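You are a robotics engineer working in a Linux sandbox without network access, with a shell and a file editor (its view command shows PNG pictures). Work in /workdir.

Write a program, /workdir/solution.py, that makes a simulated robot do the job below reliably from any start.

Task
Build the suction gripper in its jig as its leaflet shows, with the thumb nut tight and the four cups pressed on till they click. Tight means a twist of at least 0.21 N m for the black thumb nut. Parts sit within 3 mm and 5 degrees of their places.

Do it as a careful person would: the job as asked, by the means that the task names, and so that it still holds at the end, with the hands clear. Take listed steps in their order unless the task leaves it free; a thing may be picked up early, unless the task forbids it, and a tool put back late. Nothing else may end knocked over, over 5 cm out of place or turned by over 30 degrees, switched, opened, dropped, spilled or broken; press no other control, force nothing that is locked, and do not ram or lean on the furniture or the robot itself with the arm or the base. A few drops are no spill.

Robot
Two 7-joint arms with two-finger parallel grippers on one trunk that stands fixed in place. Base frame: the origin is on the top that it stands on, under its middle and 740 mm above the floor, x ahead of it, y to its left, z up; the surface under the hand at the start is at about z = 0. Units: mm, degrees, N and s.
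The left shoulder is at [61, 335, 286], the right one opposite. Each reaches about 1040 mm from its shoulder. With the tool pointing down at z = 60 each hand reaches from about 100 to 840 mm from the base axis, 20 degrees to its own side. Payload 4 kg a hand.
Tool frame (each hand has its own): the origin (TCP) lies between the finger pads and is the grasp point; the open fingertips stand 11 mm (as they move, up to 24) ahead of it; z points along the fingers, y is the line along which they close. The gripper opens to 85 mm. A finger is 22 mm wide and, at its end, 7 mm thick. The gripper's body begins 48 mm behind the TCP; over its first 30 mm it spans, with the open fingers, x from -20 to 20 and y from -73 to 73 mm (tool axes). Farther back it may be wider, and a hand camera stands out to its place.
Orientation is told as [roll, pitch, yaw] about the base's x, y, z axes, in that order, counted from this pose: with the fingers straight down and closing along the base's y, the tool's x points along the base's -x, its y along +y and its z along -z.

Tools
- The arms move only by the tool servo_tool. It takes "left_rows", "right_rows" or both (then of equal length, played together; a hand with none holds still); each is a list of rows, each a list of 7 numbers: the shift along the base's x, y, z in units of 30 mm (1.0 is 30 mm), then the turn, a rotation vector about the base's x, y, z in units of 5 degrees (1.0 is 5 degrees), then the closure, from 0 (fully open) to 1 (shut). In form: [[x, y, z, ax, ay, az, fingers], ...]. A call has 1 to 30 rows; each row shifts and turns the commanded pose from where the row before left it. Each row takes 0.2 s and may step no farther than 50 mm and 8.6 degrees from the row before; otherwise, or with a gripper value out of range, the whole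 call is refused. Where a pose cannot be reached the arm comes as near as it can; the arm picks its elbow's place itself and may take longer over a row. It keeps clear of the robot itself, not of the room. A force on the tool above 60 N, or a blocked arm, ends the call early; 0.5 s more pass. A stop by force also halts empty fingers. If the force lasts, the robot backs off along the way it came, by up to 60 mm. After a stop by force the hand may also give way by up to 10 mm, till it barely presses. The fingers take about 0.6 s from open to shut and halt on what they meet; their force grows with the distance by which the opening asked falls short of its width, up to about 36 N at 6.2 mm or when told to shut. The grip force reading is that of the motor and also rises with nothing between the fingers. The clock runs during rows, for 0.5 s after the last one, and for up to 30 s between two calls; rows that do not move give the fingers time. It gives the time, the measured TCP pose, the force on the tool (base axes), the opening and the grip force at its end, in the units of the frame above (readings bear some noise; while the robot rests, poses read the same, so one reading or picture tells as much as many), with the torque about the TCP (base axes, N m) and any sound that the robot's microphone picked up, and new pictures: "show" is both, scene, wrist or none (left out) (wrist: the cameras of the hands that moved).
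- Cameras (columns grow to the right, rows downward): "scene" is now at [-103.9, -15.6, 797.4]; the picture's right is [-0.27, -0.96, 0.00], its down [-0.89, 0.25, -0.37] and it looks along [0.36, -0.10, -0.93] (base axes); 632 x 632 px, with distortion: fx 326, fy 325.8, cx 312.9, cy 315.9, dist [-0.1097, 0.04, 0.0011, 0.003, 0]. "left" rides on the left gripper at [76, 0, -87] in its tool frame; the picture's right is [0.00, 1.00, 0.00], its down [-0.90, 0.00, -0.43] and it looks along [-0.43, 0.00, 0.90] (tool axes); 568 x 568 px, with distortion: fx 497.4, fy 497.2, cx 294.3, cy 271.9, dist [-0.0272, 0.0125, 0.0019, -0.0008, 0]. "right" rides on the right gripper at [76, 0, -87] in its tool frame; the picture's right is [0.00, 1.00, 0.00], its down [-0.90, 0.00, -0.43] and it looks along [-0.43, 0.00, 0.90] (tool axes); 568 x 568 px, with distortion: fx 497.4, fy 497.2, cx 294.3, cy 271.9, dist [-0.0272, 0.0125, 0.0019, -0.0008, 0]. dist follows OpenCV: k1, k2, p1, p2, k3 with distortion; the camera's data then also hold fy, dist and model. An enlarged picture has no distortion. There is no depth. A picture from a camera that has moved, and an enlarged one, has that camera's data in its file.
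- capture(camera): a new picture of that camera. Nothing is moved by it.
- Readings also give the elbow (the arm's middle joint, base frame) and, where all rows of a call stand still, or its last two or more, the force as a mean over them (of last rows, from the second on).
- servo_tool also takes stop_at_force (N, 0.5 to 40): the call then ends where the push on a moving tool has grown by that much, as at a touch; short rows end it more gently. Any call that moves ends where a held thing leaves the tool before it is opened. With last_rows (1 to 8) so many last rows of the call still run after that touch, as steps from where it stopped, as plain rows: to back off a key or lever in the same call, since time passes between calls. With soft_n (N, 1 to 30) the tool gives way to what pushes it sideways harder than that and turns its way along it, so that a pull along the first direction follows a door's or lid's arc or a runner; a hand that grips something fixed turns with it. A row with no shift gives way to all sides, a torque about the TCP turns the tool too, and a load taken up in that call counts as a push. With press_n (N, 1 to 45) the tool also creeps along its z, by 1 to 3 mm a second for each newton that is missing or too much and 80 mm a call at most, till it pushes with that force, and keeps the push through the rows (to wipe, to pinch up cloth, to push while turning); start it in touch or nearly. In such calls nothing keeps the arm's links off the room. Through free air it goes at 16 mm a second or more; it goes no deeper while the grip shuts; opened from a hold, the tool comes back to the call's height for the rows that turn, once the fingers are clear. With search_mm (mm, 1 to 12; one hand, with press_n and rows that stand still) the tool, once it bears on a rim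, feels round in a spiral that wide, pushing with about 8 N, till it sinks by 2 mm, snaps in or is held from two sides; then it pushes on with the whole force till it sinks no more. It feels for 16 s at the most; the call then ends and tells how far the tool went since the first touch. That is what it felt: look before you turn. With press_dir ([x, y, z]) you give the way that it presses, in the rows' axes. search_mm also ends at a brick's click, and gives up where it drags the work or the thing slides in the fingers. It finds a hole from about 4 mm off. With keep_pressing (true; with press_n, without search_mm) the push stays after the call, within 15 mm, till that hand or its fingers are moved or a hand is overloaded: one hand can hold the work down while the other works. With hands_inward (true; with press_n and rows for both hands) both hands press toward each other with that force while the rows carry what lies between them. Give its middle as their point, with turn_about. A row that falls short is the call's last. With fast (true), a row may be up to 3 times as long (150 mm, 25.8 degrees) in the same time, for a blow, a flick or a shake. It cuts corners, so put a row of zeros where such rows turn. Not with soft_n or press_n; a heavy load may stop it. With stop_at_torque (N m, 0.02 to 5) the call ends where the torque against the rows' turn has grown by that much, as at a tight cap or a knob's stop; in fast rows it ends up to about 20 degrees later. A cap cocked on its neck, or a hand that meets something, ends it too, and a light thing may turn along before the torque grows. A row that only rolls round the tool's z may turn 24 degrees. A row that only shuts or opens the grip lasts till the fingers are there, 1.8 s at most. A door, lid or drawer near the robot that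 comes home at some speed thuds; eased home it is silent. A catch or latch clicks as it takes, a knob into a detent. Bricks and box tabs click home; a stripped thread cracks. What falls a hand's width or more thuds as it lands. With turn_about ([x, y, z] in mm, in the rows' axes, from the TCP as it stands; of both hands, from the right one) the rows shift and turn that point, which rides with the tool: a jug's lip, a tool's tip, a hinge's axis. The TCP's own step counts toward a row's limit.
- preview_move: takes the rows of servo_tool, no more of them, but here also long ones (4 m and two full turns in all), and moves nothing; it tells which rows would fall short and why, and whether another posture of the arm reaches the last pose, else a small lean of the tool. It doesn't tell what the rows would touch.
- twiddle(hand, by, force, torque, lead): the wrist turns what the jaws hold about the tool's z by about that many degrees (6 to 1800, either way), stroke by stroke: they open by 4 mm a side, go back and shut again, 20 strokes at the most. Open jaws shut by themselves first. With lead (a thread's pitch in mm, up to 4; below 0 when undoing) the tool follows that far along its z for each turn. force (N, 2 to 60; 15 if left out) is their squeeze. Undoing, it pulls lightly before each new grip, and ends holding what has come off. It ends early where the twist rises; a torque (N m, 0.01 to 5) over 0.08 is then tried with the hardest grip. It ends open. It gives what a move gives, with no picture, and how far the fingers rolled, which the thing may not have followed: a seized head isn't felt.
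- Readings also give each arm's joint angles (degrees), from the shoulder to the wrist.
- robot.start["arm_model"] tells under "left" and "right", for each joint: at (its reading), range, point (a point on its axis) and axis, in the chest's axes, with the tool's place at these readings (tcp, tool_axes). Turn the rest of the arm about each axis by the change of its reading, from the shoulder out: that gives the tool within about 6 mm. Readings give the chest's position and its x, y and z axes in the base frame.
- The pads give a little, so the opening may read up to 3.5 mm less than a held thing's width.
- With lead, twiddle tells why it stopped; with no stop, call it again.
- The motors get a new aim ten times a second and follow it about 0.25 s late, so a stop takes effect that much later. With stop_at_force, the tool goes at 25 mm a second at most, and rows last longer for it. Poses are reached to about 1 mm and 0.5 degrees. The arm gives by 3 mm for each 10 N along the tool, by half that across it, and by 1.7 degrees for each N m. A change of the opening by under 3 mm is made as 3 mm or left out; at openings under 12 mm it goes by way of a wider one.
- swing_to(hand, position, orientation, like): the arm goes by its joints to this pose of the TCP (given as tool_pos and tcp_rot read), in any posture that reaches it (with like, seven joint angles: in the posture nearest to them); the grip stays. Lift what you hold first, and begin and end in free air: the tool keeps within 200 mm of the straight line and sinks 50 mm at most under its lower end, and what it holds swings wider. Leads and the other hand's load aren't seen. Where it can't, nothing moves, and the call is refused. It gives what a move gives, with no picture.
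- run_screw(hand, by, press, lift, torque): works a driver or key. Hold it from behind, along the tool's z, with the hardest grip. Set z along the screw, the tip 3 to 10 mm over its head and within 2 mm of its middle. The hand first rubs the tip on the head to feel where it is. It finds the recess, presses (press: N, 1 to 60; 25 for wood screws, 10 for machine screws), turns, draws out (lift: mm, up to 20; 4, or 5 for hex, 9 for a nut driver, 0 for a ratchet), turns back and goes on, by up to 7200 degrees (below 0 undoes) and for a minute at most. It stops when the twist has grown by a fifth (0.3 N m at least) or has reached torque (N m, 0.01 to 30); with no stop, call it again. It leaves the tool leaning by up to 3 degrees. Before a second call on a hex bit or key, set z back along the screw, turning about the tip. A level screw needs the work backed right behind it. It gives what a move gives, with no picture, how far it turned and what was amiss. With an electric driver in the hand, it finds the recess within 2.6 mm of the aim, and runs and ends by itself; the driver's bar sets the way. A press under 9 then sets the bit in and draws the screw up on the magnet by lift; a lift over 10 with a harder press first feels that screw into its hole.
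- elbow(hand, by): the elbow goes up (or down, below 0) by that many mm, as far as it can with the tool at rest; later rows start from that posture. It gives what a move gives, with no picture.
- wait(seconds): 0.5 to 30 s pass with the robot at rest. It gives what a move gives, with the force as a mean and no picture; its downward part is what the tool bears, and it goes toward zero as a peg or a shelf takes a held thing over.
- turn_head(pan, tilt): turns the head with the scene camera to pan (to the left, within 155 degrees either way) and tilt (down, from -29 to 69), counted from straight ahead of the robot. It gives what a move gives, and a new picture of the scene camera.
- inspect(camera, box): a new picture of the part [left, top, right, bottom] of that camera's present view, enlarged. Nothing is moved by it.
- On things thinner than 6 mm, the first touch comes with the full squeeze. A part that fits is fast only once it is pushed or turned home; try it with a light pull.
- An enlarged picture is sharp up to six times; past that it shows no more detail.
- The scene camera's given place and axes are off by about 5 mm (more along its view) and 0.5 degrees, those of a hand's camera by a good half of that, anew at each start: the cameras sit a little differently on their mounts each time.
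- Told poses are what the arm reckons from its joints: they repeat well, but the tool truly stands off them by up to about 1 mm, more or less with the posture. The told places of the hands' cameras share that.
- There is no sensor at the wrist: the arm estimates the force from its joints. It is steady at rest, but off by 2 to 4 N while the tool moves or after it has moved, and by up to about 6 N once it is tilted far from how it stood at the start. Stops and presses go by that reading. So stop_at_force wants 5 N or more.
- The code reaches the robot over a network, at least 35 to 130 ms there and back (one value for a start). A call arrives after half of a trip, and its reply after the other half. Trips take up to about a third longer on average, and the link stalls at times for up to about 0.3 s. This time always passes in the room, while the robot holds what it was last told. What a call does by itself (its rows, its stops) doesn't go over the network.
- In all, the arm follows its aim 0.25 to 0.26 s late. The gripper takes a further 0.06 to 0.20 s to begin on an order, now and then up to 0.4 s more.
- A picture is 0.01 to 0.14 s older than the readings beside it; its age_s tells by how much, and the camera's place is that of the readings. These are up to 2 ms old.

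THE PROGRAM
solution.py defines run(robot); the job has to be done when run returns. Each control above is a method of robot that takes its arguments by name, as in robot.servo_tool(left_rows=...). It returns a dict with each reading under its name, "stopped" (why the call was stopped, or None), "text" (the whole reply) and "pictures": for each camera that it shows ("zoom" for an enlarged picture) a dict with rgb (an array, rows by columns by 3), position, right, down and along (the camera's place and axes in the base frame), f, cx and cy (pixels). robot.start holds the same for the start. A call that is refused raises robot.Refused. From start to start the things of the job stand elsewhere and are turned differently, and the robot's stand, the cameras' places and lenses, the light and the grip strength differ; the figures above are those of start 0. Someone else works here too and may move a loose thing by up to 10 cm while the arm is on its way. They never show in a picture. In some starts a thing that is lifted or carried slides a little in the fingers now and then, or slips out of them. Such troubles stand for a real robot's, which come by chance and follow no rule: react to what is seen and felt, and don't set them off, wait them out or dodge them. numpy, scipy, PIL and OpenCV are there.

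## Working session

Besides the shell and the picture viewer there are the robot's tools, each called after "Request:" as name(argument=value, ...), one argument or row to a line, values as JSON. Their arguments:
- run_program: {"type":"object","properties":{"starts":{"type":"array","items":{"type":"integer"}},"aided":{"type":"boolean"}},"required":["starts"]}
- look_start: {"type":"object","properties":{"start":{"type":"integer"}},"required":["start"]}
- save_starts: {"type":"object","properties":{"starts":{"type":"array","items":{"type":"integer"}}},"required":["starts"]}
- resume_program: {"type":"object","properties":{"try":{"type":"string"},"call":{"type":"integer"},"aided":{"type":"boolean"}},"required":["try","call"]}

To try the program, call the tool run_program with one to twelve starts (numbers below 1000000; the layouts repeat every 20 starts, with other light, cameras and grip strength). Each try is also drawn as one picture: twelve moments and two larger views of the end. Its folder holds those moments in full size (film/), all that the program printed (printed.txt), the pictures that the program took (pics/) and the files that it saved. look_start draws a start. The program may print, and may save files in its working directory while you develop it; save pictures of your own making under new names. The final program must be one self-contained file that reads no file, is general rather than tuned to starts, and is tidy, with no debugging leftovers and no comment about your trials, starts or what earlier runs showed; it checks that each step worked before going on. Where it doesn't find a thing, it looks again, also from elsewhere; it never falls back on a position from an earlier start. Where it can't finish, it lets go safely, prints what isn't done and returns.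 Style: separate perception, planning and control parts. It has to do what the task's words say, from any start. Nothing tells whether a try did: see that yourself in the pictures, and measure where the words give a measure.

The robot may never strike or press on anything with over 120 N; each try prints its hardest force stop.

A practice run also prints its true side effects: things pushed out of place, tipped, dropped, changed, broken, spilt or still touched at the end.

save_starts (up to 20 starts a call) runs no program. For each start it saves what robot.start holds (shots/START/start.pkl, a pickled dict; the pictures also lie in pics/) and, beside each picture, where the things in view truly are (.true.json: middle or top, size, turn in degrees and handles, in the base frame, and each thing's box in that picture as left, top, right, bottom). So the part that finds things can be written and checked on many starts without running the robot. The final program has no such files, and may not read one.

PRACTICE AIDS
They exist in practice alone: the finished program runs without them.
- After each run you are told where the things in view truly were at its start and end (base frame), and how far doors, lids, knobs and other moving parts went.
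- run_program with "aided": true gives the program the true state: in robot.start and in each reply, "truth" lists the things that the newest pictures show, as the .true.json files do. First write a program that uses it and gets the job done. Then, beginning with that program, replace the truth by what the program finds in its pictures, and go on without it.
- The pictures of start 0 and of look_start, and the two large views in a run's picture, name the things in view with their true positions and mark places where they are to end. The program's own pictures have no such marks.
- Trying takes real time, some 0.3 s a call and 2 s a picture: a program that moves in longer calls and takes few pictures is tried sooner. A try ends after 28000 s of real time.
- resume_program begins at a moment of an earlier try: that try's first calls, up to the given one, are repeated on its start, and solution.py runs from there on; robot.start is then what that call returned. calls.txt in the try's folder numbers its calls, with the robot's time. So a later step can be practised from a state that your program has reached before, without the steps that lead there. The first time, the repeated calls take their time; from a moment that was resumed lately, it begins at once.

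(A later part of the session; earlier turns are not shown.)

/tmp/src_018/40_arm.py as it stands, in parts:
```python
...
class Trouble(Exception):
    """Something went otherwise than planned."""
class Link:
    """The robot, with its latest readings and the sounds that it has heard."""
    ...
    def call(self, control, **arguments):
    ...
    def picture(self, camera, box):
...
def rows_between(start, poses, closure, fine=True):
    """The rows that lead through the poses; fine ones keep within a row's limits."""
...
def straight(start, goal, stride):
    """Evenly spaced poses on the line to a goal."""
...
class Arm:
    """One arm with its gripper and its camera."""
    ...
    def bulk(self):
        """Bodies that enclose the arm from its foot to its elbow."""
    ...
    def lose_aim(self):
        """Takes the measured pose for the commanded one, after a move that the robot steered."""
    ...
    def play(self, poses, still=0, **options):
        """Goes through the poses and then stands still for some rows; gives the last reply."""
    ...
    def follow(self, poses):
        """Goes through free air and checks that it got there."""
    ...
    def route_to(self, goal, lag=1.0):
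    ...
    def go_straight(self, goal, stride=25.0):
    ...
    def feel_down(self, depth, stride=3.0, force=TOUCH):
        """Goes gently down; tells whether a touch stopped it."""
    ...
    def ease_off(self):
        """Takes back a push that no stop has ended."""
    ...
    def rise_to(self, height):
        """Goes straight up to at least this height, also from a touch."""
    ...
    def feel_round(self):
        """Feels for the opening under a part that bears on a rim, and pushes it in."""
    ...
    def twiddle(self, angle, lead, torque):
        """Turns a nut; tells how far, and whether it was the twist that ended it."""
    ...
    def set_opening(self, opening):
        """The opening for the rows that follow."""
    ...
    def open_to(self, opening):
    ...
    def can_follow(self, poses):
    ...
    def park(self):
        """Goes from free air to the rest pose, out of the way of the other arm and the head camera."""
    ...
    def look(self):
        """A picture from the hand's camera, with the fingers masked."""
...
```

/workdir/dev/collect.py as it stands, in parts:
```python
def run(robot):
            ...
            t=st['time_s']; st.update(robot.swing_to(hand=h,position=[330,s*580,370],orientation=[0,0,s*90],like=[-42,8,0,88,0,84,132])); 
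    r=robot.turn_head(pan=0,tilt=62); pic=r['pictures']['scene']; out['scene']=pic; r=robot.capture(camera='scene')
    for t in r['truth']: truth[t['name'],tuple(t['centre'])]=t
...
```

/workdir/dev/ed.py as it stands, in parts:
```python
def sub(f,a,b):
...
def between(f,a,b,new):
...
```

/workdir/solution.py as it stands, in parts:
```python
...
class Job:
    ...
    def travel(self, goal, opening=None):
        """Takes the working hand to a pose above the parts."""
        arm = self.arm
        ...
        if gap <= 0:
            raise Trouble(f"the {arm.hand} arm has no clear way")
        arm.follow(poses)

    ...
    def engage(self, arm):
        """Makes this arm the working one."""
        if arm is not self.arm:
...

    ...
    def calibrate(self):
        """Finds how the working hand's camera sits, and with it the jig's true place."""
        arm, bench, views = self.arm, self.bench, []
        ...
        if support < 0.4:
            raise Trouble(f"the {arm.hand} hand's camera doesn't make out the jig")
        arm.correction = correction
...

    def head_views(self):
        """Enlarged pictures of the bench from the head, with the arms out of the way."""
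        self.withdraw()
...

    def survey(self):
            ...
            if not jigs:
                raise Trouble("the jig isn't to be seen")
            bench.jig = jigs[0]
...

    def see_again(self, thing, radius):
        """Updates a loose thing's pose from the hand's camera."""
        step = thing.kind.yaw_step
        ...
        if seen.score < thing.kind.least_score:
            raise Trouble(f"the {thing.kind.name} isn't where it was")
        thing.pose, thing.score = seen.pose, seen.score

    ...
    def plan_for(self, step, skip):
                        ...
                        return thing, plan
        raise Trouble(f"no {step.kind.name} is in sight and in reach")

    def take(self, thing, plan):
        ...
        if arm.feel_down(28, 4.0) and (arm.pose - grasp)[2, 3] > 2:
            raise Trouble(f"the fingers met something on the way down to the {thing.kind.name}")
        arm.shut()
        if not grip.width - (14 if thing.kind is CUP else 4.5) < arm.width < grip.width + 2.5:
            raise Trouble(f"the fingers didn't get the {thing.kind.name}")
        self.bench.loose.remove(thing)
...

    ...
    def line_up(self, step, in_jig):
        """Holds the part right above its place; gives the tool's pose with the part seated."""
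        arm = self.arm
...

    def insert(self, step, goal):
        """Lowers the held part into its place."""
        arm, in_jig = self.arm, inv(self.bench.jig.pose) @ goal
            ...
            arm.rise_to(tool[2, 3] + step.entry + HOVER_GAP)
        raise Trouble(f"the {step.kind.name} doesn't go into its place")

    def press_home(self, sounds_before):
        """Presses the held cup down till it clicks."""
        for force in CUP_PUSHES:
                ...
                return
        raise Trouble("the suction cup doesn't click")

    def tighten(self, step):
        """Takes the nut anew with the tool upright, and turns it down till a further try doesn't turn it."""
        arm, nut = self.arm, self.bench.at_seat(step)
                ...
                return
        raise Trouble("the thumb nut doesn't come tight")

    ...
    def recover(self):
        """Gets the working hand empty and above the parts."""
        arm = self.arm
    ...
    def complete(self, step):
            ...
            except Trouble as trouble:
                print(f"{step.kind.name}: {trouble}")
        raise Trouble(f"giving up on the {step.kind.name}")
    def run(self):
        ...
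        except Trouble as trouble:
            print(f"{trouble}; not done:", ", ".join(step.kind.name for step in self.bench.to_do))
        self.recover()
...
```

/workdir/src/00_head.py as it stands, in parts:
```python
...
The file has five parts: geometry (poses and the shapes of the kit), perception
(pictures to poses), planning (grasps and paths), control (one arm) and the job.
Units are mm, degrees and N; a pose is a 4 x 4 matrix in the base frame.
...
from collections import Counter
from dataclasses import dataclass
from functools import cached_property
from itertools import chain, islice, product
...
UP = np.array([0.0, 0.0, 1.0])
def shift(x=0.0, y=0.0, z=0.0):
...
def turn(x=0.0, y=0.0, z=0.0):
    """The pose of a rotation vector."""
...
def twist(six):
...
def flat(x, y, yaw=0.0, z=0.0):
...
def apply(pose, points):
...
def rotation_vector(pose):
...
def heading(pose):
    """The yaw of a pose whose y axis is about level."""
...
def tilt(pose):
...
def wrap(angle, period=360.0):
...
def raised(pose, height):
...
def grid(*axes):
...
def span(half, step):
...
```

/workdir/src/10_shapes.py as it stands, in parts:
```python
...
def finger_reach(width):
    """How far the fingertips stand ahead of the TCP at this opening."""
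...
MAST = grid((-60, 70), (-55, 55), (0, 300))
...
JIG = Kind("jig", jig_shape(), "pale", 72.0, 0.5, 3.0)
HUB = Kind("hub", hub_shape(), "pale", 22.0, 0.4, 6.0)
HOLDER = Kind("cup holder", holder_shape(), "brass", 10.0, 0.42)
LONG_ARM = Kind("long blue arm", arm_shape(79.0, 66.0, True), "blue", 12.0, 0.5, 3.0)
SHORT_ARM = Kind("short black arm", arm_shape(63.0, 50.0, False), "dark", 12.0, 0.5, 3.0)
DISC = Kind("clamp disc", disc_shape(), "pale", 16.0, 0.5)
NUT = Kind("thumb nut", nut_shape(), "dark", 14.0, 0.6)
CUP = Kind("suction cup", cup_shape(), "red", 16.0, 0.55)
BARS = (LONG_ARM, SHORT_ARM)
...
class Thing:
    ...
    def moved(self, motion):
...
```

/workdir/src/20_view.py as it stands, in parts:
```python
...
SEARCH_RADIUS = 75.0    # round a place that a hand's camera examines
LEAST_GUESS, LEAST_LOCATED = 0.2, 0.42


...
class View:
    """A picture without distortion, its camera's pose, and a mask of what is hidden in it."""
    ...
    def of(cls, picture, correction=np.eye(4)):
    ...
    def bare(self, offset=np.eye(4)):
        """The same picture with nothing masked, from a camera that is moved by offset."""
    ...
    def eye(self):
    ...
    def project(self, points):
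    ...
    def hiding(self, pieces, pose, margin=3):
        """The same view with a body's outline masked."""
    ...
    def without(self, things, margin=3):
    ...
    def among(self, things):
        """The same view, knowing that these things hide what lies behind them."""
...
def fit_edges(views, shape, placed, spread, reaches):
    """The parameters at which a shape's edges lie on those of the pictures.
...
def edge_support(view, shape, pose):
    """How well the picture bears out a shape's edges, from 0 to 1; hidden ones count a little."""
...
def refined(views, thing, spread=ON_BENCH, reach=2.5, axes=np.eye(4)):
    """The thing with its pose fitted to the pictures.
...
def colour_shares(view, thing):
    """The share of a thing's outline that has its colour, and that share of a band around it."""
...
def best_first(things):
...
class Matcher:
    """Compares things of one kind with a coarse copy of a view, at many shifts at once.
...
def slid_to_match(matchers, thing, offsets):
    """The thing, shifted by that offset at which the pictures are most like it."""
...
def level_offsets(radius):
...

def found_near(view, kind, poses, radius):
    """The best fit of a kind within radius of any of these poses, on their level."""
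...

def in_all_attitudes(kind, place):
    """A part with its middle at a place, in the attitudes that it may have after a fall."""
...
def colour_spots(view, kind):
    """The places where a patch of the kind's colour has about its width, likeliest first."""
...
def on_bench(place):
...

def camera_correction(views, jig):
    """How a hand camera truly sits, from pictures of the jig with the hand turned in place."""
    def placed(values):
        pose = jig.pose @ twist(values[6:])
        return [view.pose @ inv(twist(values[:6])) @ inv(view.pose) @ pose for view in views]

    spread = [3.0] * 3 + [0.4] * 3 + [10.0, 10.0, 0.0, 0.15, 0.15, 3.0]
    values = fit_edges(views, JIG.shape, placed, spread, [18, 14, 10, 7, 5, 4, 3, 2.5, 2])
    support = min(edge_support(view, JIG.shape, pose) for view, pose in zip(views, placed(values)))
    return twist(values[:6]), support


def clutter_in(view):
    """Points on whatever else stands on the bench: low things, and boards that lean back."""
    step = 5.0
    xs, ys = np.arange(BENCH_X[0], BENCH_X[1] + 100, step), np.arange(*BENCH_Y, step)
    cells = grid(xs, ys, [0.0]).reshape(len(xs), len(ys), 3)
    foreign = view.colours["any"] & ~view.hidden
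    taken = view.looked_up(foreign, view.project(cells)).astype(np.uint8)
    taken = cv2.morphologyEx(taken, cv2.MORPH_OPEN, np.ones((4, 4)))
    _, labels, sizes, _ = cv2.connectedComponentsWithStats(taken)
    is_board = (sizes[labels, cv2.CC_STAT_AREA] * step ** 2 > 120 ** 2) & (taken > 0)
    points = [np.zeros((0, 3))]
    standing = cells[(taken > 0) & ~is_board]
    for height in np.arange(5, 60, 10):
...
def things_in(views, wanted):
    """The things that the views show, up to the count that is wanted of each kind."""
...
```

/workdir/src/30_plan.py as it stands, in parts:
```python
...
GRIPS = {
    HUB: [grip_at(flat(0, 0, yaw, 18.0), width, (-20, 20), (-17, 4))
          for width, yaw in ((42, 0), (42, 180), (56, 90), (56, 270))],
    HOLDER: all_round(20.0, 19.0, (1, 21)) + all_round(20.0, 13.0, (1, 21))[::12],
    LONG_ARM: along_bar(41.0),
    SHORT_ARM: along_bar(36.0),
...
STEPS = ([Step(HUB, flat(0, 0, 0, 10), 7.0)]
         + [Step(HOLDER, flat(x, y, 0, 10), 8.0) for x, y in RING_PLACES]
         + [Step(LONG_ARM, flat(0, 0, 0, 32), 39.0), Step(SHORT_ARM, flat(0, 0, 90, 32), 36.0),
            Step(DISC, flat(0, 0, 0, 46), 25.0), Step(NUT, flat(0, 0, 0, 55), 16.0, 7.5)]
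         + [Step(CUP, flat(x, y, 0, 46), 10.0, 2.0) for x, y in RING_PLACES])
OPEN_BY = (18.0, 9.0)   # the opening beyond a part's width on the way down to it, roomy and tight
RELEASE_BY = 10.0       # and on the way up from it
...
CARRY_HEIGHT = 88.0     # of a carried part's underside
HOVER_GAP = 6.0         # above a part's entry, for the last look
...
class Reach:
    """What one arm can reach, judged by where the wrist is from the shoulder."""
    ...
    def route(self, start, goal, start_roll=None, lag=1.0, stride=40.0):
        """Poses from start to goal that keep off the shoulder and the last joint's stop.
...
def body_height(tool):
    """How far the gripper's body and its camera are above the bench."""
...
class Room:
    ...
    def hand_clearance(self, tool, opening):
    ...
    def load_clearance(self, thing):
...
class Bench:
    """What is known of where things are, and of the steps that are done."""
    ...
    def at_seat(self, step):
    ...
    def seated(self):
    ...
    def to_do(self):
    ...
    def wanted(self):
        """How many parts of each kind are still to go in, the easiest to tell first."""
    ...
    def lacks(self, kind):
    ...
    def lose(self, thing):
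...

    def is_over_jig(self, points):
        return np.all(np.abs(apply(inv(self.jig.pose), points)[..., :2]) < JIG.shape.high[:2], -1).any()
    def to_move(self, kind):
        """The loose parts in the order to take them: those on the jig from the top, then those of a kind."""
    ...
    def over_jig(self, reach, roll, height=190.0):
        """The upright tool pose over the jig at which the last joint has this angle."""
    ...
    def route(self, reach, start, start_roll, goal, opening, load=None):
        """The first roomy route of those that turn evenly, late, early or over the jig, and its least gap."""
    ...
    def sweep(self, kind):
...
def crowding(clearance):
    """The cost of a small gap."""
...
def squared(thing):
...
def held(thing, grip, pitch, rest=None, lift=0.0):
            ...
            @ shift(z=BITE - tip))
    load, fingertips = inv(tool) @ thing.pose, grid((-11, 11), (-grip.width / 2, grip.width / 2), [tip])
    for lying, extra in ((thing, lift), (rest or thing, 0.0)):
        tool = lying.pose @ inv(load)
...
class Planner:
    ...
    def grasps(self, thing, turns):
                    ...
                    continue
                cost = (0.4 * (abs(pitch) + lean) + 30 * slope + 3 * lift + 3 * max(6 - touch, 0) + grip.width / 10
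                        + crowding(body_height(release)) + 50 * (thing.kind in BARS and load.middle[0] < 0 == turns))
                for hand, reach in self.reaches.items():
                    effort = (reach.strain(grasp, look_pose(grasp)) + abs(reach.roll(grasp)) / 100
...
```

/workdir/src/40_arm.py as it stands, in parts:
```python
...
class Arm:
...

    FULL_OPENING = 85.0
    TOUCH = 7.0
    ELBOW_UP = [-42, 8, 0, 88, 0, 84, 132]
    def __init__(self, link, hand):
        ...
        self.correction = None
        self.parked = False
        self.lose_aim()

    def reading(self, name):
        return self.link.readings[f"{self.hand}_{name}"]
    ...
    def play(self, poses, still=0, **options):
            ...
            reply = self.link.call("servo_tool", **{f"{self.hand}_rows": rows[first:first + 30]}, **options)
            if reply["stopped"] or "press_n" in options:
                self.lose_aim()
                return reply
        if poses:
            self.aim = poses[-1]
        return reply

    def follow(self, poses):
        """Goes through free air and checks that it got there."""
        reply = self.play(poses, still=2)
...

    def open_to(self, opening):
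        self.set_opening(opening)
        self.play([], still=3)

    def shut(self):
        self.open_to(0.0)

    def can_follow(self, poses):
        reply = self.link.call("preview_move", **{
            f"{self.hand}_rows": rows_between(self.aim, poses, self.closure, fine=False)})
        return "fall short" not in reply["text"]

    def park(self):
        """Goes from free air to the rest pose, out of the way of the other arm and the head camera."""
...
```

```bash
cd /workdir && cat > /tmp/e.py <<'EOF'
import sys; sys.path.insert(0,'dev')
from ed import *
f='src/30_plan.py'
sub(f,"    load, fingertips = inv(tool) @ thing.pose, grid((-11, 11), (-grip.width / 2, grip.width / 2), [tip])\n",
"    load, spread = inv(tool) @ thing.pose, grip.width / 2 + 16\n    fingertips = grid((-11, 11), (-spread, spread), [tip])\n")
sub(f,'''                cost = (0.4 * (abs(pitch) + lean) + 30 * slope + 3 * lift + 3 * max(6 - touch, 0) + grip.width / 10
                        + crowding(body_height(release)) + 50 * (thing.kind in BARS and load.middle[0] < 0 == turns))
''','''                out_of_sight = thing.kind in BARS and load.middle[0] < 0
                cost = (0.4 * (abs(pitch) + lean) + 30 * slope + 3 * lift + 3 * max(6 - touch, 0)
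                        + grip.width / 10 + crowding(body_height(release)) + 50 * out_of_sight)
''')
f='src/00_head.py'
sub(f,'from dataclasses import dataclass\n','from dataclasses import dataclass, replace\n')
f='src/40_arm.py'
sub(f,"        self.parked = False\n        self.lose_aim()\n","        self.parked = False\n        self.holds = False\n        self.lose_aim()\n")
between(f,"            if reply[\"stopped\"] or \"press_n\" in options:","        if poses:\n","""            if reply["stopped"] or "press_n" in options:
                self.lose_aim()
            if self.holds and (self.width < self.EMPTY or "left the tool" in (reply["stopped"] or "")):
                self.holds = False
                self.lose_aim()
                raise Trouble(f"the part has slipped out of the {self.hand} hand")
            if reply["stopped"] or "press_n" in options:
                return reply
""")
sub(f,"    FULL_OPENING = 85.0\n","    FULL_OPENING, EMPTY = 85.0, 7.0\n")
between(f,"    def open_to(self","    def can_follow",'''    def open_to(self, opening):
        self.holds = False
        self.set_opening(opening)
        self.play([], still=3)

    def shut(self):
        self.open_to(0.0)
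        self.holds = self.width > self.EMPTY

''')
between(f,"    def can_follow","    def park",'''    def can_follow(self, poses):
        few = poses[::-(len(poses) // 29 + 1)][::-1]
        rows = rows_between(self.aim, few, self.closure, fine=False)
        return "fall short" not in self.link.call("preview_move", **{f"{self.hand}_rows": rows})["text"]

''')
EOF
python3 /tmp/e.py
cat > src/50_job.py <<'EOF'


# =============================================================================
# The job
# =============================================================================

SURVEY_STRIPS = ((-500, 150), (-130, 520))
CALIBRATION_POSES = ((125, 190.0), (45, 115.0), (-35, 190.0), (-115, 115.0))   # roll and height
SAFE_HEIGHT = 120.0     # of the TCP, with the fingers clear of all parts
SEAT_TOLERANCE = 1.8
NUT_PITCH, NUT_TORQUE = 1.25, 0.33
CUP_PUSHES = (25.0, 32.0, 40.0)
MOVES_PER_STEP = 14


class Job:
    def __init__(self, robot):
        self.link = Link(robot)
        self.arms = {hand: Arm(self.link, hand) for hand in ("left", "right")}
        self.bench = Bench([arm.reach.shoulder for arm in self.arms.values()])
        self.arm = self.arms["left"]
        self.plan = None            # of the part that is in the working hand
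        self.head_offset = None

    def planner(self, but=None):
        return Planner(self.bench, {hand: arm.reach for hand, arm in self.arms.items()}, self.arm.hand, but)

    # ---- moving about ----

    def travel(self, goal, opening=None):
        """Takes the working hand to a pose above the parts."""
        arm, load = self.arm, self.plan and self.plan.load
        poses, gap = self.bench.route(arm.reach, arm.aim, arm.roll, goal, opening or arm.width, load)
        if gap <= 0:
            raise Trouble(f"the {arm.hand} arm has no clear way")
        if opening:
            arm.set_opening(opening)
        arm.follow(poses)

    def withdraw(self):
        arm = self.arm
        if not arm.parked and self.bench.jig is not None:
            self.travel(self.bench.over_jig(arm.reach, np.clip(arm.roll, -120, 120)))
        arm.park()

    def engage(self, hand):
        """Makes this arm the working one."""
        arm = self.arms[hand]
        if arm is not self.arm:
            self.withdraw()
            self.arm = arm
        if arm.parked:
            arm.follow(arm.route_to(self.bench.over_jig(arm.reach, 125)))

    # ---- knowing where things are ----

    def calibrate(self):
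        """Finds how the working hand's camera sits, and with it the jig's true place."""
        arm, bench, views = self.arm, self.bench, []
        arm.correction = np.eye(4)
        for roll, height in CALIBRATION_POSES:
            arm.follow(arm.route_to(bench.over_jig(arm.reach, roll, height)))
            views.append(arm.look().without(bench.seated))
        rough = found_near(views[2], JIG, [bench.jig.pose @ turn(z=yaw) for yaw in (-2, 0, 2)], 25)
        arm.correction, jig = camera_correction(views, rough)
        if jig.score < 0.4:
            raise Trouble(f"the {arm.hand} hand's camera doesn't make out the jig")
        bench.jig = jig

    def head_views(self):
        """Enlarged pictures of the bench from the head, with the arms out of the way."""
        self.withdraw()
        for arm in self.arms.values():
            arm.park()
        whole = View.of(self.link.call("turn_head", pan=0, tilt=62)["pictures"]["scene"])
        views = []
        for strip in SURVEY_STRIPS:
            pixels = whole.project(grid((20, 600), strip, [0]))
            middle, half = (pixels.min(0) + pixels.max(0)) / 2, np.ptp(pixels, axis=0).max() / 2
            middle = np.clip(middle, half, len(whole.rgb) - half)
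            views.append(View.of(self.link.picture("scene", (*(middle - half), *(middle + half)))))
        return views

    def find_jig(self, head_views):
        """Finds the jig, and sets the three cameras right by it."""
        jigs = things_in(head_views, {JIG: 1})
        if not jigs:
            raise Trouble("the jig isn't to be seen")
        self.bench.jig = jigs[0]
        for hand in self.arms:
            self.engage(hand)
            self.calibrate()
        self.head_offset = shift(*(self.bench.jig.pose - jigs[0].pose)[:3, 3])

    def survey(self):
        """Finds the loose parts and whatever else is on the bench; what has changed is examined closely."""
        bench, views = self.bench, self.head_views()
        robot = [piece for arm in self.arms.values() for piece in arm.bulk()] + [MAST]
        is_first = self.head_offset is None
        if is_first:
            self.find_jig(views)
        views = [view.bare(self.head_offset).without([bench.jig] + bench.seated) for view in views]
        seen = things_in(views, bench.wanted())
        if is_first:
            bench.loose = seen
        for thing in list(bench.loose):
            if not any(is_same(thing, other) for other in seen):
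                bench.lose(thing)
        rest = [view.without(bench.loose, 4).hiding(robot, np.eye(4)) for view in views]
        bench.clutter = np.vstack([clutter_in(view) for view in rest])
        for kind in filter(bench.lacks, bench.wanted()):
            news = [thing.middle for thing in seen
                    if thing.kind is kind and not any(is_same(other, thing) for other in bench.loose)]
            spots = [spot for view in rest for spot in colour_spots(view, kind) if on_bench(spot)]
            self.search(kind, bench.leads(kind, news, spots))
        bench.clutter = np.vstack([clutter_in(view.without(bench.loose, 4)) for view in rest])

    def search(self, kind, places):
        """Examines one place after another till no part of the kind is missing."""
        bench = self.bench
        for place in places:
            if bench.lacks(kind):
                bench.add(self.examine(kind, place))

    def examine(self, kind, place):
        """Looks for a part round a place, from several sides; gives it, however it lies, or None."""
        bench, room = self.bench, self.bench.room()
        tools = {hand: viewpoints(place, arm.reach, room) for hand, arm in self.arms.items()}
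        hand = min(tools, key=lambda hand: (-len(tools[hand]), hand != self.arm.hand))
        if len(tools[hand]) < 2:
            return None
        self.engage(hand)
        views = (self.look_from(tool) for tool in tools[hand])
        first = next(views)
        guesses = guesses_round(first, kind, place, bench.known)
        return located([first, *views], guesses, bench.known) if guesses else None

    def look_from(self, tool):
        self.travel(tool, Arm.FULL_OPENING)
        return self.arm.look()

    def see_again(self, thing, radius):
        """Updates a loose thing's pose from the hand's camera."""
        others = [other for other in self.bench.known if other is not thing]
        seen = found_again(self.arm.look(), thing, others, radius)
        if seen is None:
            self.bench.lose(thing)
            raise Trouble(f"the {thing.kind.name} isn't where it was")
        thing.pose, thing.score = seen.pose, seen.score

    def measure_load(self):
        """Finds how the part sits in the hand; gives the jig as the same picture shows it."""
        arm, bench, plan, view = self.arm, self.bench, self.plan, self.arm.look()
        load = fitted_in_hand(view.bare(), arm.pose, plan.load, arm.width)
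        if load.score < LEAST_IN_HAND:
            raise Trouble(f"the {load.kind.name} isn't in the hand as it should be")
        plan.load = load
        covered = view.without(bench.seated + [load.moved(arm.pose)], 6)
        return refined([covered], bench.jig, (0.8, 0.8, 0.2, 0.0, 0.0, 0.2), 2.0)

    def check_assembly(self):
        """Looks at the parts in the jig, if in doubt from more sides; those that aren't seated count as lost."""
        bench, doubtful = self.bench, self.bench.unsecured
        tools = [bench.over_jig(self.arm.reach, roll, 150.0) for roll in (-100, 0, 100)]
        for looks in ([None], tools):
            if doubtful:
                self.engage(self.arm.hand)
                views = [self.arm.look() if tool is None else self.look_from(tool) for tool in looks]
                doubtful = [step for step in doubtful if not is_in_place(
                    views, bench.at_seat(step),
                    [bench.jig] + [bench.at_seat(other) for other in bench.done if other is not step])]
        for step in doubtful:
            bench.done.remove(step)
            bench.lose(bench.at_seat(step))
        return not doubtful

    # ---- taking and setting down ----

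    def choose_plan(self, step, skip):
        """A way to move a part on that the arm can follow, passing over the first few ways."""
        for thing in self.bench.to_move(step.kind):
            for plans in self.planner(thing).ways(thing, step):
                for plan in plans[skip:] + plans[:skip]:
                    self.engage(plan.hand)
                    arm, release = self.arm, plan.goal @ inv(plan.load.pose)
                    there = arm.route_to(look_pose(plan.grasp))[::-4][::-1]
                    back = arm.reach.route(carrying(plan.grasp, plan.load), carrying(release, plan.load))
                    if arm.can_follow(there + [plan.grasp] + back[::-3][::-1] + [release]):
                        return plan
        raise Trouble(f"no {step.kind.name} is in sight and in reach")

    def take(self, plan):
        arm, thing, width = self.arm, plan.thing, plan.grip.width
        self.travel(look_pose(plan.grasp), plan.opening)
        self.see_again(thing, 25)
        if self.bench.room(thing).hand_clearance(plan.grasp, plan.opening) <= 0:
            raise Trouble(f"there is no room for the fingers round the {thing.kind.name}")
        arm.follow([look_pose(plan.grasp)] + straight(look_pose(plan.grasp), raised(plan.grasp, 30), 20))
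        self.see_again(thing, 8)
        arm.go_straight(raised(plan.grasp, 28))
        grasp = plan.grasp
        self.bench.lose(thing)
        if arm.feel_down(28, 4.0) and (arm.pose - grasp)[2, 3] > 2:
            raise Trouble(f"the fingers met something on the way down to the {thing.kind.name}")
        arm.shut()
        if not width - (14 if thing.kind is CUP else 4.5) < arm.width < width + 2.5:
            raise Trouble(f"the fingers didn't get the {thing.kind.name}")
        load = thing.moved(inv(arm.pose))
        plan.load = load.moved(shift(y=-(load.pose @ plan.grip.frame)[1, 3]))
        self.bench.lost.remove(thing)
        self.plan = plan
        arm.go_straight(carrying(arm.aim, plan.load), 15)
        self.measure_load()

    def carry_over(self, goal):
        """Takes the held part to above a pose; gives the tool's pose with the part in that pose."""
        arm, load = self.arm, self.plan.load
        if load.moved(arm.pose).bottom < CARRY_HEIGHT - 5:
            arm.go_straight(carrying(arm.aim, load), 15)
        self.travel(carrying(goal @ inv(load.pose), load))
        self.measure_load()
        return goal @ inv(self.plan.load.pose)

    def let_go(self):
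        """Opens the hand; gives the part as it then lies."""
        arm, load = self.arm, self.plan.load
        arm.ease_off()
        thing = load.moved(arm.pose)
        arm.open_to(max(arm.width, self.plan.grip.width) + RELEASE_BY)
        self.plan = None
        return thing

    def rise_from(self, thing):
        self.arm.rise_to(max(self.arm.pose[2, 3] + 70, thing.top + 50, SAFE_HEIGHT))

    def set_down(self, goal):
        """Lays the held part on the bench."""
        tool = self.carry_over(goal)
        self.arm.follow([carrying(tool, self.plan.load)])
        self.arm.go_straight(raised(tool, 15), 15)
        self.arm.feel_down(22, 2.0)
        thing = self.let_go()
        self.bench.loose.append(Thing(thing.kind, goal, 1.0))
        self.rise_from(thing)

    # ---- putting a part in ----

    def line_up(self, step, in_jig):
        """Holds the part right above its place; gives the tool's pose with the part seated."""
        arm = self.arm
        for _ in range(3):
            tool = self.measure_load().pose @ in_jig @ inv(self.plan.load.pose)
            hover = raised(tool, step.entry + HOVER_GAP)
            miss = inv(arm.pose) @ hover
            arm.go_straight(hover)
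            if norm(miss[:3, 3]) < 2.0 and norm(rotation_vector(miss)) < 2.0:
                break
        return tool

    def insert(self, step):
        """Lowers the held part into its place."""
        arm, goal = self.arm, self.seat_for(step)
        tool, in_jig = self.carry_over(goal), inv(self.bench.jig.pose) @ goal
        if self.bench.room().hand_clearance(tool, arm.width) <= 0:
            raise Trouble(f"the {step.kind.name} has slid too far in the hand")
        arm.follow([carrying(tool, self.plan.load)]
                   + straight(carrying(tool, self.plan.load), raised(tool, step.entry + HOVER_GAP), 15))
        for _ in range(3):
            tool = self.line_up(step, in_jig)
            arm.feel_down(step.entry + HOVER_GAP + 3.0, 2.0)
            if (arm.pose - tool)[2, 3] > step.rest + SEAT_TOLERANCE:
                arm.feel_round()
            if (arm.pose - tool)[2, 3] < step.rest + SEAT_TOLERANCE:
                return
            arm.rise_to(tool[2, 3] + step.entry + HOVER_GAP)
        raise Trouble(f"the {step.kind.name} doesn't go into its place")

    def seat_for(self, step):
        goal = next(self.planner().seats(self.plan, step), None)
        if goal is None:
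            raise Trouble(f"the {step.kind.name} can't be put in as it is held")
        return goal

    def press_home(self, sounds_before):
        """Presses the held cup down till it clicks."""
        for force in CUP_PUSHES:
            self.arm.feel_down(force / 2 + 8, 1.5, force)
            self.arm.ease_off()
            if any("snap" in sound or "click" in sound for sound in self.link.sounds[sounds_before:]):
                return
        raise Trouble("the suction cup doesn't click")

    def tighten(self, step):
        """Takes the nut anew with the tool upright, and turns it down till a further try doesn't turn it."""
        arm, seat = self.arm, self.bench.at_seat(step).pose
        nut = Thing(NUT, flat(*seat[:2, 3], heading(arm.aim), seat[2, 3] + step.rest))
        arm.follow(straight(arm.aim, nut.pose @ inv(held(nut, GRIPS[NUT][0], 0.0).pose), 5.0))
        for _ in range(10):
            rolled, tight = arm.twiddle(1800, NUT_PITCH, NUT_TORQUE)
            if tight and rolled < 20:
                return
        raise Trouble("the thumb nut doesn't come tight")

    def assemble(self, step):
        """Puts the held part in, fastens it if it needs that, and looks at the result."""
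        sounds_before = len(self.link.sounds)
        self.insert(step)
        if step.kind is CUP:
            self.press_home(sounds_before)
        thing = self.let_go()
        if step.kind is NUT:
            self.bench.lose(thing)
            self.tighten(step)
            self.bench.lost.remove(thing)
        self.bench.done.append(step)
        self.rise_from(thing)
        if not self.check_assembly():
            raise Trouble("a part in the jig isn't seated")

    # ---- the whole ----

    def advance(self, step, moves):
        """Moves one part: into its place if that can be done, else off the jig or more upright."""
        bench = self.bench
        if not any(thing.kind is step.kind for thing in bench.loose):
            self.search(step.kind, bench.sweep(step.kind))
        plan = self.choose_plan(step, moves // 2 % 6)
        self.take(plan)
        if plan.step is None:
            self.set_down(plan.goal)
        else:
            self.assemble(step)

    def put_away(self):
        """Lays the held part on a free spot, as upright as the grip allows."""
        plan, planner = self.plan, self.planner()
        self.arm.rise_to(carrying(self.arm.pose, plan.load)[2, 3])
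        choices = sorted(rests(plan.load.kind, plan.grip), key=turns_to_upright)
        goal = next(chain.from_iterable(planner.places(replace(plan, rest=rest)) for rest in choices), None)
        if goal is None:
            raise Trouble(f"there is no room to set the {plan.load.kind.name} down")
        try:
            self.set_down(goal)
        except Trouble as trouble:
            if self.plan is None or not self.arm.holds:
                raise
            print(f"{trouble}; lowering it where it is")
            self.arm.feel_down(self.arm.pose[2, 3], 4.0)
            self.bench.lose(self.let_go())

    def recover(self):
        """Gets the working hand empty and above the parts."""
        arm = self.arm
        if self.plan is not None:
            arm.shut()
            if arm.holds:
                self.put_away()
            else:
                self.bench.lose(self.plan.load.moved(arm.pose))
                self.plan = None
        elif arm.holds:
            arm.open_to(arm.width + OPEN_BY[0])
        arm.rise_to(SAFE_HEIGHT)

    def build(self):
        """Works through the steps, taking stock anew after each trouble."""
        moves, is_sure = Counter(), False
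        while self.bench.to_do:
            step = self.bench.to_do[0]
            moves[step] += 1
            if moves[step] > MOVES_PER_STEP:
                return
            try:
                if not is_sure:
                    self.recover()
                    self.check_assembly()
                    self.survey()
                    is_sure = True
                self.advance(self.bench.to_do[0], moves[step] - 1)
            except Trouble as trouble:
                print(f"{step.kind.name}: {trouble}")
                is_sure = False

    def run(self):
        self.build()
        if self.bench.to_do:
            print("not done:", ", ".join(step.kind.name for step in self.bench.to_do))
        for _ in range(3):
            try:
                self.recover()
                return self.withdraw()
            except Trouble as trouble:
                print(f"withdrawing: {trouble}")


def run(robot):
    Job(robot).run()
EOF
cat > /tmp/e.py <<'EOF'
import sys; sys.path.insert(0,'dev')
from ed import *
f='src/20_view.py'
between(f,'def camera_correction','def clutter_in','''def camera_correction(views, jig):
    """How a hand camera truly sits and where the jig is, from pictures of the jig from several sides."""
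    def placed(values):
        pose = jig.pose @ twist(values[6:])
        return [view.pose @ inv(twist(values[:6])) @ inv(view.pose) @ pose for view in views]

    spread = [3.0] * 3 + [0.3] * 3 + [10.0, 10.0, 0.0, 0.15, 0.15, 3.0]
    values = fit_edges(views, JIG.shape, placed, spread, [18, 14, 10, 7, 5, 4, 3, 2.5, 2])
    support = min(edge_support(view, JIG.shape, pose) for view, pose in zip(views, placed(values)))
    return twist(values[:6]), Thing(JIG, jig.pose @ flat(*values[6:8], values[11]), support)


def is_same(known, seen):
    """Whether the head, which tells only upright things and those roughly, sees a known thing."""
    return (known.kind is seen.kind and tilt(known.pose) < 5 and norm(known.middle - seen.middle) < 10
            and (not known.kind.yaw_step or abs(wrap(heading(known.pose) - heading(seen.pose), 180)) < 10))


def is_in_place(views, expected, others):
    seen = refined([view.among(others) for view in views], expected, (1.5, 1.5, 2.0, 2.0, 2.0, 2.0))
    return seen.score > 0.35 and norm(seen.middle - expected.middle) < 3.0 and tilt(seen.pose) < 5.0


''')
between(f,'def found_near','def in_all_attitudes','''def found_near(view, kind, poses, radius, known=()):
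    """The best fit of a kind within radius of any of these poses, on their level."""
    matchers, offsets = [Matcher(view, kind, apply(poses[0], kind.shape.middle), known)], level_offsets(radius)
    rough = best_first(slid_to_match(matchers, Thing(kind, pose), offsets) for pose in poses)[0]
    best = refined([view.among(known)], rough)
    inside, around = colour_shares(view.without([other for other in known if other.kind is not JIG]), best)
    on_its_colour = kind.colour == JIG.colour and best.bottom > 5
    best.score = best.score if on_its_colour else (2 * best.score + inside - around) / 3
    return best


def found_again(view, thing, others, radius):
    """A known thing as a new picture shows it, or None if it has gone."""
    kind, middle = thing.kind, thing.middle
    step = kind.yaw_step or (10.0 if 10 < tilt(thing.pose) < 170 else 0.0)
    poses = [shift(*middle) @ turn(z=yaw) @ shift(*-middle) @ thing.pose
             for yaw in (span(2 * step, step) if step else [0])]
    near = [other for other in others if other.kind is JIG or norm(other.middle - middle) < 130]
    seen = found_near(view, kind, poses, radius, near)
    is_plain = tilt(thing.pose) < 1 and thing.bottom < 1
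    return seen if seen.score > (kind.least_score if is_plain else LEAST_AGAIN) else None


''')
sub(f,"LEAST_GUESS, LEAST_LOCATED = 0.2, 0.42\n","LEAST_GUESS, LEAST_LOCATED, LEAST_AGAIN, LEAST_IN_HAND = 0.2, 0.42, 0.3, 0.2\n")
f='src/30_plan.py'
sub(f,'''    def is_over_jig''','''    def add(self, thing):
        """Notes a part that was found; one that is about upright on the bench is so exactly."""
        if thing is not None:
            thing = squared(thing)
            if tilt(thing.pose) < 6 and thing.bottom < 3 and not self.is_over_jig(thing.skin):
                thing.pose = flat(*thing.pose[:2, 3], heading(thing.pose))
            self.loose.append(thing)
            self.lost = [other for other in self.lost if self.lacks(other.kind)]

    def leads(self, kind, news, spots):
        """Places to look for a part: where one has turned up or was lost, patches of its colour, the jig."""
        places = news + [thing.middle * (1, 1, 0) + 15 * UP for thing in self.lost[::-1] if thing.kind is kind]
        if len(places) > len(news):
            spots = sorted(spots, key=lambda spot: norm(spot - places[len(news)]))[:4]
            spots += list(apply(self.jig.pose, [(45, 0, 20), (-45, 0, 20)]))
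            places += sorted(spots, key=lambda spot: norm(spot - places[len(news)]))
        return [place for index, place in enumerate(places)
                if index < len(news) or all(norm(place - other) > 35 for other in places[:index])]

    def is_over_jig''')
EOF
python3 /tmp/e.py
cat > dev/shim.py <<'EOF'


# ---------------- development shim ----------------
import pickle as _pk, time as _tm, builtins as _bi, traceback as _tb
_log=None; _n=[0]; _truth={}
def print(*a):
    _log.write('## '+' '.join(str(x) for x in a)+'\n'); _log.flush()
def _r(x,n=1): return np.round(np.array(x,float),n).tolist()
_call0=Link.call
def _call(self,control,**k):
    r=_call0(self,control,**k); _n[0]+=1
    h='left' if 'left_rows' in k else 'right' if 'right_rows' in k else k.get('hand')
    s=f"{_n[0]:3d} t{self.readings['time_s']:.0f} {control[:7]}"
    if control=='preview_move': s+=' '+r['text'][:250].replace('\n',' ')
    elif h:
        o={a:b for a,b in k.items() if 'rows' not in a and a!='hand'}
        if h+'_rows' in k: s+=f" n{len(k[h+'_rows'])} d{_r(np.sum(k[h+'_rows'],0)[:3]*30)}"
        s+=f" {h[0]} {o or ''} p{r[h+'_tool_pos']} r{r[h+'_tcp_rot']} F{r[h+'_contact_force']} w{r[h+'_grip_width']} j{[round(j) for j in r[h+'_joint angles']][2:]} e{round(r[h+'_elbow'][2])}"
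        known=('left joints','right joints','left_','right_','time_s','chest','head pan','truth','pictures')
        extra=[l for l in r['text'].split('\n') if l.strip() and not l.startswith(known)]
        if r['stopped'] or extra: s+=f" T{r[h+'_torque']} STOP={r['stopped']} | "+' / '.join(l for l in extra if l!=r['stopped'])[:400]
    else: s+=' '+str(k.get('camera',''))
    _log.write(s+'\n'); _log.flush()
    return r
Link.call=_call
_V=[]
def _note(tag,**k): _V.append(dict(tag=tag,n=_n[0],**k))
def _vw(v): return dict(n=getattr(v,'_n',_n[0]),pose=v.pose,f=v.focal,c=v.centre,hidden=np.packbits(v.hidden))
def _th(t): return t and (t.kind.name,t.pose,t.score)
_lk0=Arm.look
def _lk(self):
    v=_lk0(self); v._n=_n[0]; _truth['now']=self.link.readings.get('truth',[]); return v
Arm.look=_lk
_NM={'hub':'hub','cup holder':'holder','long blue arm':'blue arm','short black arm':'black arm','clamp disc':'disc','thumb nut':'nut','suction cup':'suction cup'}
def _true(kind,place,far=40):
    c=[t for t in _truth.get('now',[]) if t['name'].endswith(_NM[kind.name]) and norm(place-t['centre'])<far]
    return min(c,key=lambda t:norm(place-t['centre'])) if c else None
def _vs(T,R=np.eye(3),far=40):
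    t=_true(T.kind,T.middle,far)
    return f" TRUE d{_r(R@(t['centre']-T.middle))} tilt {t['tilt']}" if t else ''
_fh0=fitted_in_hand
def fitted_in_hand(view,tool,load,opening):
    L=_fh0(view,tool,load,opening); T=L.moved(tool)
    print(f"HELD {T.kind.name} s{L.score:.2f} moved{_r(L.middle-load.middle)} {_r(rotation_vector(L.pose@inv(load.pose)))} tilt {tilt(T.pose):.1f}"+_vs(T,tool[:3,:3].T))
    _note('held',views=[_vw(view)],tool=tool,load=_th(load),opening=opening,out=_th(T),truth=_true(T.kind,T.middle)); return L
fitted_in_hand.__doc__=''
_fa0=found_again
def found_again(view,thing,others,radius):
    t=_fa0(view,thing,others,radius)
    print('AGAIN',thing.kind.name,(f"s{t.score:.2f} moved{_r(t.middle-thing.middle)}"+_vs(t)) if t else 'GONE'+_vs(thing,far=150))
    _note('again',views=[_vw(view)],thing=_th(thing),known=[_th(o) for o in others],radius=radius,out=_th(t),truth=_true(thing.kind,thing.middle)); return t
_gr0=guesses_round
def guesses_round(view,kind,place,known):
    t0=_tm.process_time(); g=_gr0(view,kind,place,known); t=_true(kind,place,110)
    print('GUESS',kind.name,'at',_r(place,0),[(*np.rint(x.middle[:2]).astype(int).tolist(),round(tilt(x.pose)),round(float(x.score),2)) for x in g[:4]],'TRUE',t and (_r(t['centre'],0),t['tilt']),f'cpu{_tm.process_time()-t0:.0f}')
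    _note('guess',views=[_vw(view)],kind=kind.name,place=place,known=[_th(o) for o in known],out=_th(g[0]) if g else None,truth=_truth.get('now')); _truth['place']=place; return g
_lo0=located
def located(views,guesses,known):
    t0=_tm.process_time(); t=_lo0(views,guesses,known)
    print('LOCATED',guesses[0].kind.name,(f"s{t.score:.2f} {_r(t.middle)} tilt {tilt(t.pose):.0f} bottom {t.bottom:.1f}"+_vs(t)) if t else 'NONE',f'cpu{_tm.process_time()-t0:.0f}')
    _note('located',views=[_vw(v) for v in views],kind=guesses[0].kind.name,place=_truth['place'],known=[_th(o) for o in known],out=_th(t),truth=_truth.get('now')); return t
_ip0=is_in_place
def is_in_place(views,expected,others):
    ok=_ip0(views,expected,others); s=refined([v.among(others) for v in views],expected,(1.5,1.5,2.,2.,2.,2.))
    print('PLACE' if ok else 'DOUBT',expected.kind.name,len(views),f"s{s.score:.2f} d{_r(s.middle-expected.middle)} tilt {tilt(s.pose):.1f}",_vs(expected))
    _note('place',views=[_vw(v) for v in views],thing=_th(expected),known=[_th(o) for o in others],out=_th(s)); return ok
_ml0=Job.measure_load
def _ml(self):
    j=_ml0(self); _truth['jig']=f"jig {_r((j.pose-self.bench.jig.pose)[:3,3])} s{j.score:.2f}"; return j
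Job.measure_load=_ml
_cb0=Job.calibrate
def _cb(self):
    _cb0(self); c=self.arm.correction; print('CAL',_r(c[:3,3]),_r(rotation_vector(c),2),_r(self.bench.jig.pose[:2,3]),round(heading(self.bench.jig.pose),2),round(self.bench.jig.score,2))
Job.calibrate=_cb
_lu0=Job.line_up
def _lu(self,*a):
    _truth['tool']=t=_lu0(self,*a); print('LINED',_truth['jig']); return t
Job.line_up=_lu
_fd0=Arm.feel_down
def _fd(self,*a,**k):
    r=_fd0(self,*a,**k)
    if 'tool' in _truth and norm((self.pose-_truth['tool'])[:2,3])<8: print('GAP',round((self.pose-_truth['tool'])[2,3],1))
    return r
Arm.feel_down=_fd
_fr0=Arm.feel_round
def _fr(self): _fr0(self); print('SEARCH GAP',_r((self.pose-_truth['tool'])[:3,3]))
Arm.feel_round=_fr
_sv0=Job.survey
def _sv(self):
    _sv0(self); b=self.bench; print('SURVEY',[(t.kind.name[-4:],*np.rint(t.middle[:2]).astype(int).tolist(),round(float(t.score),2)) for t in b.loose],'MISSING' if len(b.loose)<len(b.to_do) else '')
    _pk.dump(dict(clutter=b.clutter,loose=[_th(t) for t in b.loose],jig=b.jig.pose,done=[STEPS.index(s) for s in b.done],cor={h:a.correction for h,a in self.arms.items()},head=self.head_offset),open(f'survey{_n[0]}.pkl','wb'))
Job.survey=_sv
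_tk0=Job.take
def _tk(self,plan):
    _truth.pop('tool',None); t=plan.thing; pit=lambda T:round(math.degrees(math.asin(np.clip(-T[2,0],-1,1))))
    print('TAKE',t.kind.name,_r(t.middle,0),'tilt',round(tilt(t.pose)),plan.hand,'open',plan.opening-plan.grip.width,'touch',contact(plan.load,plan.grip),'pitch',pit(plan.grasp),'seat' if plan.step else f"TO {_r(plan.goal[:2,3],0)} tilt {tilt(plan.goal):.0f} pitch {pit(plan.goal@inv(plan.load.pose))}")
    _tk0(self,plan)
Job.take=_tk
_rt0=Bench.route
def _rt(self,*a):
    r=_rt0(self,*a)
    if r[1]<8: print('TIGHT route',round(r[1],1))
    return r
Bench.route=_rt
_run0=run
def run(robot):
    global _log
    _log=open('log.txt','w'); t0=_tm.process_time()
    try: _run0(robot)
    except Exception: print(_tb.format_exc()); _bi.print(_tb.format_exc()[-400:])
    finally:
        print('cpu',round(_tm.process_time()-t0)); _pk.dump(_V,open('fits.pkl','wb'))
EOF
./build.sh
cat > dev/t_plan.py <<'EOF'
from t_bias import *
rng=np.random.default_rng(int(sys.argv[1]) if len(sys.argv)>1 else 0)
SH=[(60,330,285.8),(60,-330,285.8)]; R={'left':Reach(SH[0]),'right':Reach(SH[1])}
pit=lambda T:round(math.degrees(math.asin(np.clip(-T[2,0],-1,1))))
D=pickle.load(open('/workdir/runs/018_start6/survey25.pkl','rb'))
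def bench():
    b=Bench(SH); b.jig=Thing(JIG,D['jig']); b.clutter=D['clutter']; b.loose=[Thing(K[k],p,.7) for k,p in D['loose']]; return b
def show(p): return f"{p.hand[0]} w{p.grip.width:.0f} o{p.opening-p.grip.width:.0f} c{contact(p.load,p.grip)} p{pit(p.grasp)}->{pit(p.goal@inv(p.load.pose))} "+('seat' if p.step else f"{p.goal[:2,3].round()} t{tilt(p.goal):.0f}")
b=bench()
for s in STEPS:
    t0=time.time(); t=b.to_move(s.kind)[0]; P=next(Planner(b,R,'left',t).ways(t,s)); print(s.kind.name,show(P[0]),len(P),round(time.time()-t0,1),'tip z',apply(P[0].grasp,(0,0,finger_reach(P[0].grip.width)))[2].round(1)); b.loose.remove(t); b.done.append(s)
for kind,att in [(HOLDER,turn(y=90)),(CUP,turn(y=90)),(CUP,turn(y=180)),(HUB,turn(y=90)),(HUB,turn(x=90)),(NUT,turn(y=90)),(NUT,turn(y=180)),(DISC,turn(y=180)),(SHORT_ARM,turn(x=90)),(LONG_ARM,turn(x=180))]*2:
    b=bench(); room=b.room()
    while True:
        t=Thing(kind,flat(rng.uniform(130,470),rng.uniform(-380,300),rng.uniform(0,360))@att); t=t.moved(shift(z=-t.bottom))
        if room.load_clearance(t)>10 and not b.is_over_jig(t.skin): break
    b.loose.append(t); s=next(s for s in STEPS if s.kind is kind); out=f'{kind.name} {t.middle.round()} tilt {tilt(t.pose):.0f}:'; t0=time.time()
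    for _ in range(5):
        P=next(Planner(b,R,'left',t).ways(t,s),None)
        if not P: out+=' STUCK'; break
        out+=' | '+show(P[0])
        if P[0].step: break
        t.pose=P[0].goal
    print(out,round(time.time()-t0,1))
EOF
cd dev && python3 t_plan.py
```

```text
2068 solution.py
hub l w42 o18 c276 p10->10 seat 6 0.1 tip z 10.1
cup holder l w20 o18 c10 p0->0 seat 6 0.4 tip z 11.0
cup holder l w20 o18 c10 p0->0 seat 6 0.4 tip z 11.0
cup holder r w20 o18 c10 p0->0 seat 6 0.4 tip z 11.0
cup holder l w20 o18 c11 p-10->-10 seat 6 0.5 tip z 11.1
long blue arm r w22 o18 c242 p0->0 seat 6 0.1 tip z 2.5
short black arm r w22 o18 c242 p0->0 seat 6 0.1 tip z 2.5
clamp disc l w34 o18 c6 p0->0 seat 6 0.5 tip z 2.5
thumb nut l w28 o18 c9 p0->0 seat 6 0.4 tip z 4.0
suction cup l w32 o18 c17 p0->0 seat 6 0.3 tip z 6.0
suction cup l w32 o18 c17 p0->0 seat 6 0.3 tip z 6.0
suction cup l w32 o18 c17 p10->10 seat 6 0.5 tip z 6.1
suction cup l w32 o18 c17 p0->0 seat 6 0.3 tip z 6.0
cup holder [ 369. -191.   10.] tilt 90: | r w20 o9 c12 p30->-60 [385. 175.] t0 | l w20 o18 c10 p0->0 seat 0.7
suction cup [148. 165.  16.] tilt 90: | l w32 o18 c12 p29->-60 [ 265. -290.] t0 | l w32 o18 c17 p0->0 seat 0.6
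suction cup [336. 116.  15.] tilt 180: | l w32 o18 c11 p30->-60 [ 262. -275.] t90 | r w32 o18 c16 p30->-60 [385. 175.] t0 | l w32 o18 c17 p0->0 seat 1.4
hub [154.  52.  28.] tilt 90: STUCK 0.2
hub [283. 197.  21.] tilt 90: | r w56 o18 c306 p-50->40 [ 220. -305.] t0 | l w42 o18 c253 p0->0 seat 1.5
thumb nut [ 428. -230.   13.] tilt 90: | r w28 o18 c9 p10->10 [309. 137.] t90 | l w28 o18 c9 p30->-60 [ 265. -290.] t0 | l w28 o18 c9 p0->0 seat 1.7
thumb nut [211. 216.   7.] tilt 180: | l w28 o18 c7 p-60->30 [360. 141.] t90 | r w28 o18 c9 p30->-60 [385. 175.] t0 | l w28 o18 c9 p0->0 seat 1.9
clamp disc [ 244. -278.    5.] tilt 180: | l w34 o18 c6 p0->0 seat 0.2
short black arm [ 271. -251.   11.] tilt 90: | r w14 o18 c339 p30->-60 [379. 179.] t90 | l w22 o18 c151 p30->-60 [ 220. -305.] t0 | l w22 o18 c242 p0->0 seat 1.7
long blue arm [198. 261.   7.] tilt 180: | l w22 o18 c152 p30->-60 [ 219. -298.] t90 | r w22 o18 c134 p40->-50 [385. 175.] t0 | l w22 o18 c242 p0->0 seat 1.4
cup holder [257. 269.  10.] tilt 90: | r w20 o18 c19 p0->0 [407. 107.] t90 | r w20 o18 c9 p30->-60 [385. 175.] t0 | l w20 o18 c10 p0->0 seat 1.8
suction cup [267. 105.  16.] tilt 90: | l w32 o18 c16 p30->-60 [ 265. -290.] t0 | l w32 o18 c17 p0->0 seat 0.7
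suction cup [ 447. -302.   15.] tilt 180: | l w32 o18 c14 p-50->40 [396. 105.] t90 | r w32 o18 c16 p30->-60 [385. 175.] t0 | l w32 o18 c17 p0->0 seat 1.8
hub [476. 281.  28.] tilt 90: | l w42 o18 c350 p30->-60 [ 220. -305.] t0 | l w42 o18 c264 p0->0 seat 0.5
hub [416. 258.  21.] tilt 90: | l w56 o18 c350 p30->-60 [ 220. -305.] t0 | l w42 o18 c276 p0->0 seat 0.5
thumb nut [186. 277.  13.] tilt 90: | l w28 o18 c9 p30->-60 [ 265. -290.] t0 | l w28 o18 c9 p0->0 seat 0.4
thumb nut [403. 248.   7.] tilt 180: | l w28 o18 c7 p-60->30 [360. 141.] t90 | r w28 o18 c9 p30->-60 [385. 175.] t0 | l w28 o18 c9 p0->0 seat 1.6
clamp disc [144. 118.   5.] tilt 180: | r w34 o18 c6 p0->0 seat 0.3
short black arm [140. 102.  11.] tilt 90: | l w14 o18 c339 p30->-60 [ 301. -196.] t90 | l w22 o18 c151 p30->-60 [ 220. -305.] t0 | l w22 o18 c242 p0->0 seat 2.0
long blue arm [ 235. -197.    7.] tilt 180: | l w22 o18 c152 p30->-60 [ 219. -298.] t90 | r w22 o18 c134 p40->-50 [385. 175.] t0 | l w22 o18 c242 p0->0 seat 1.7
```

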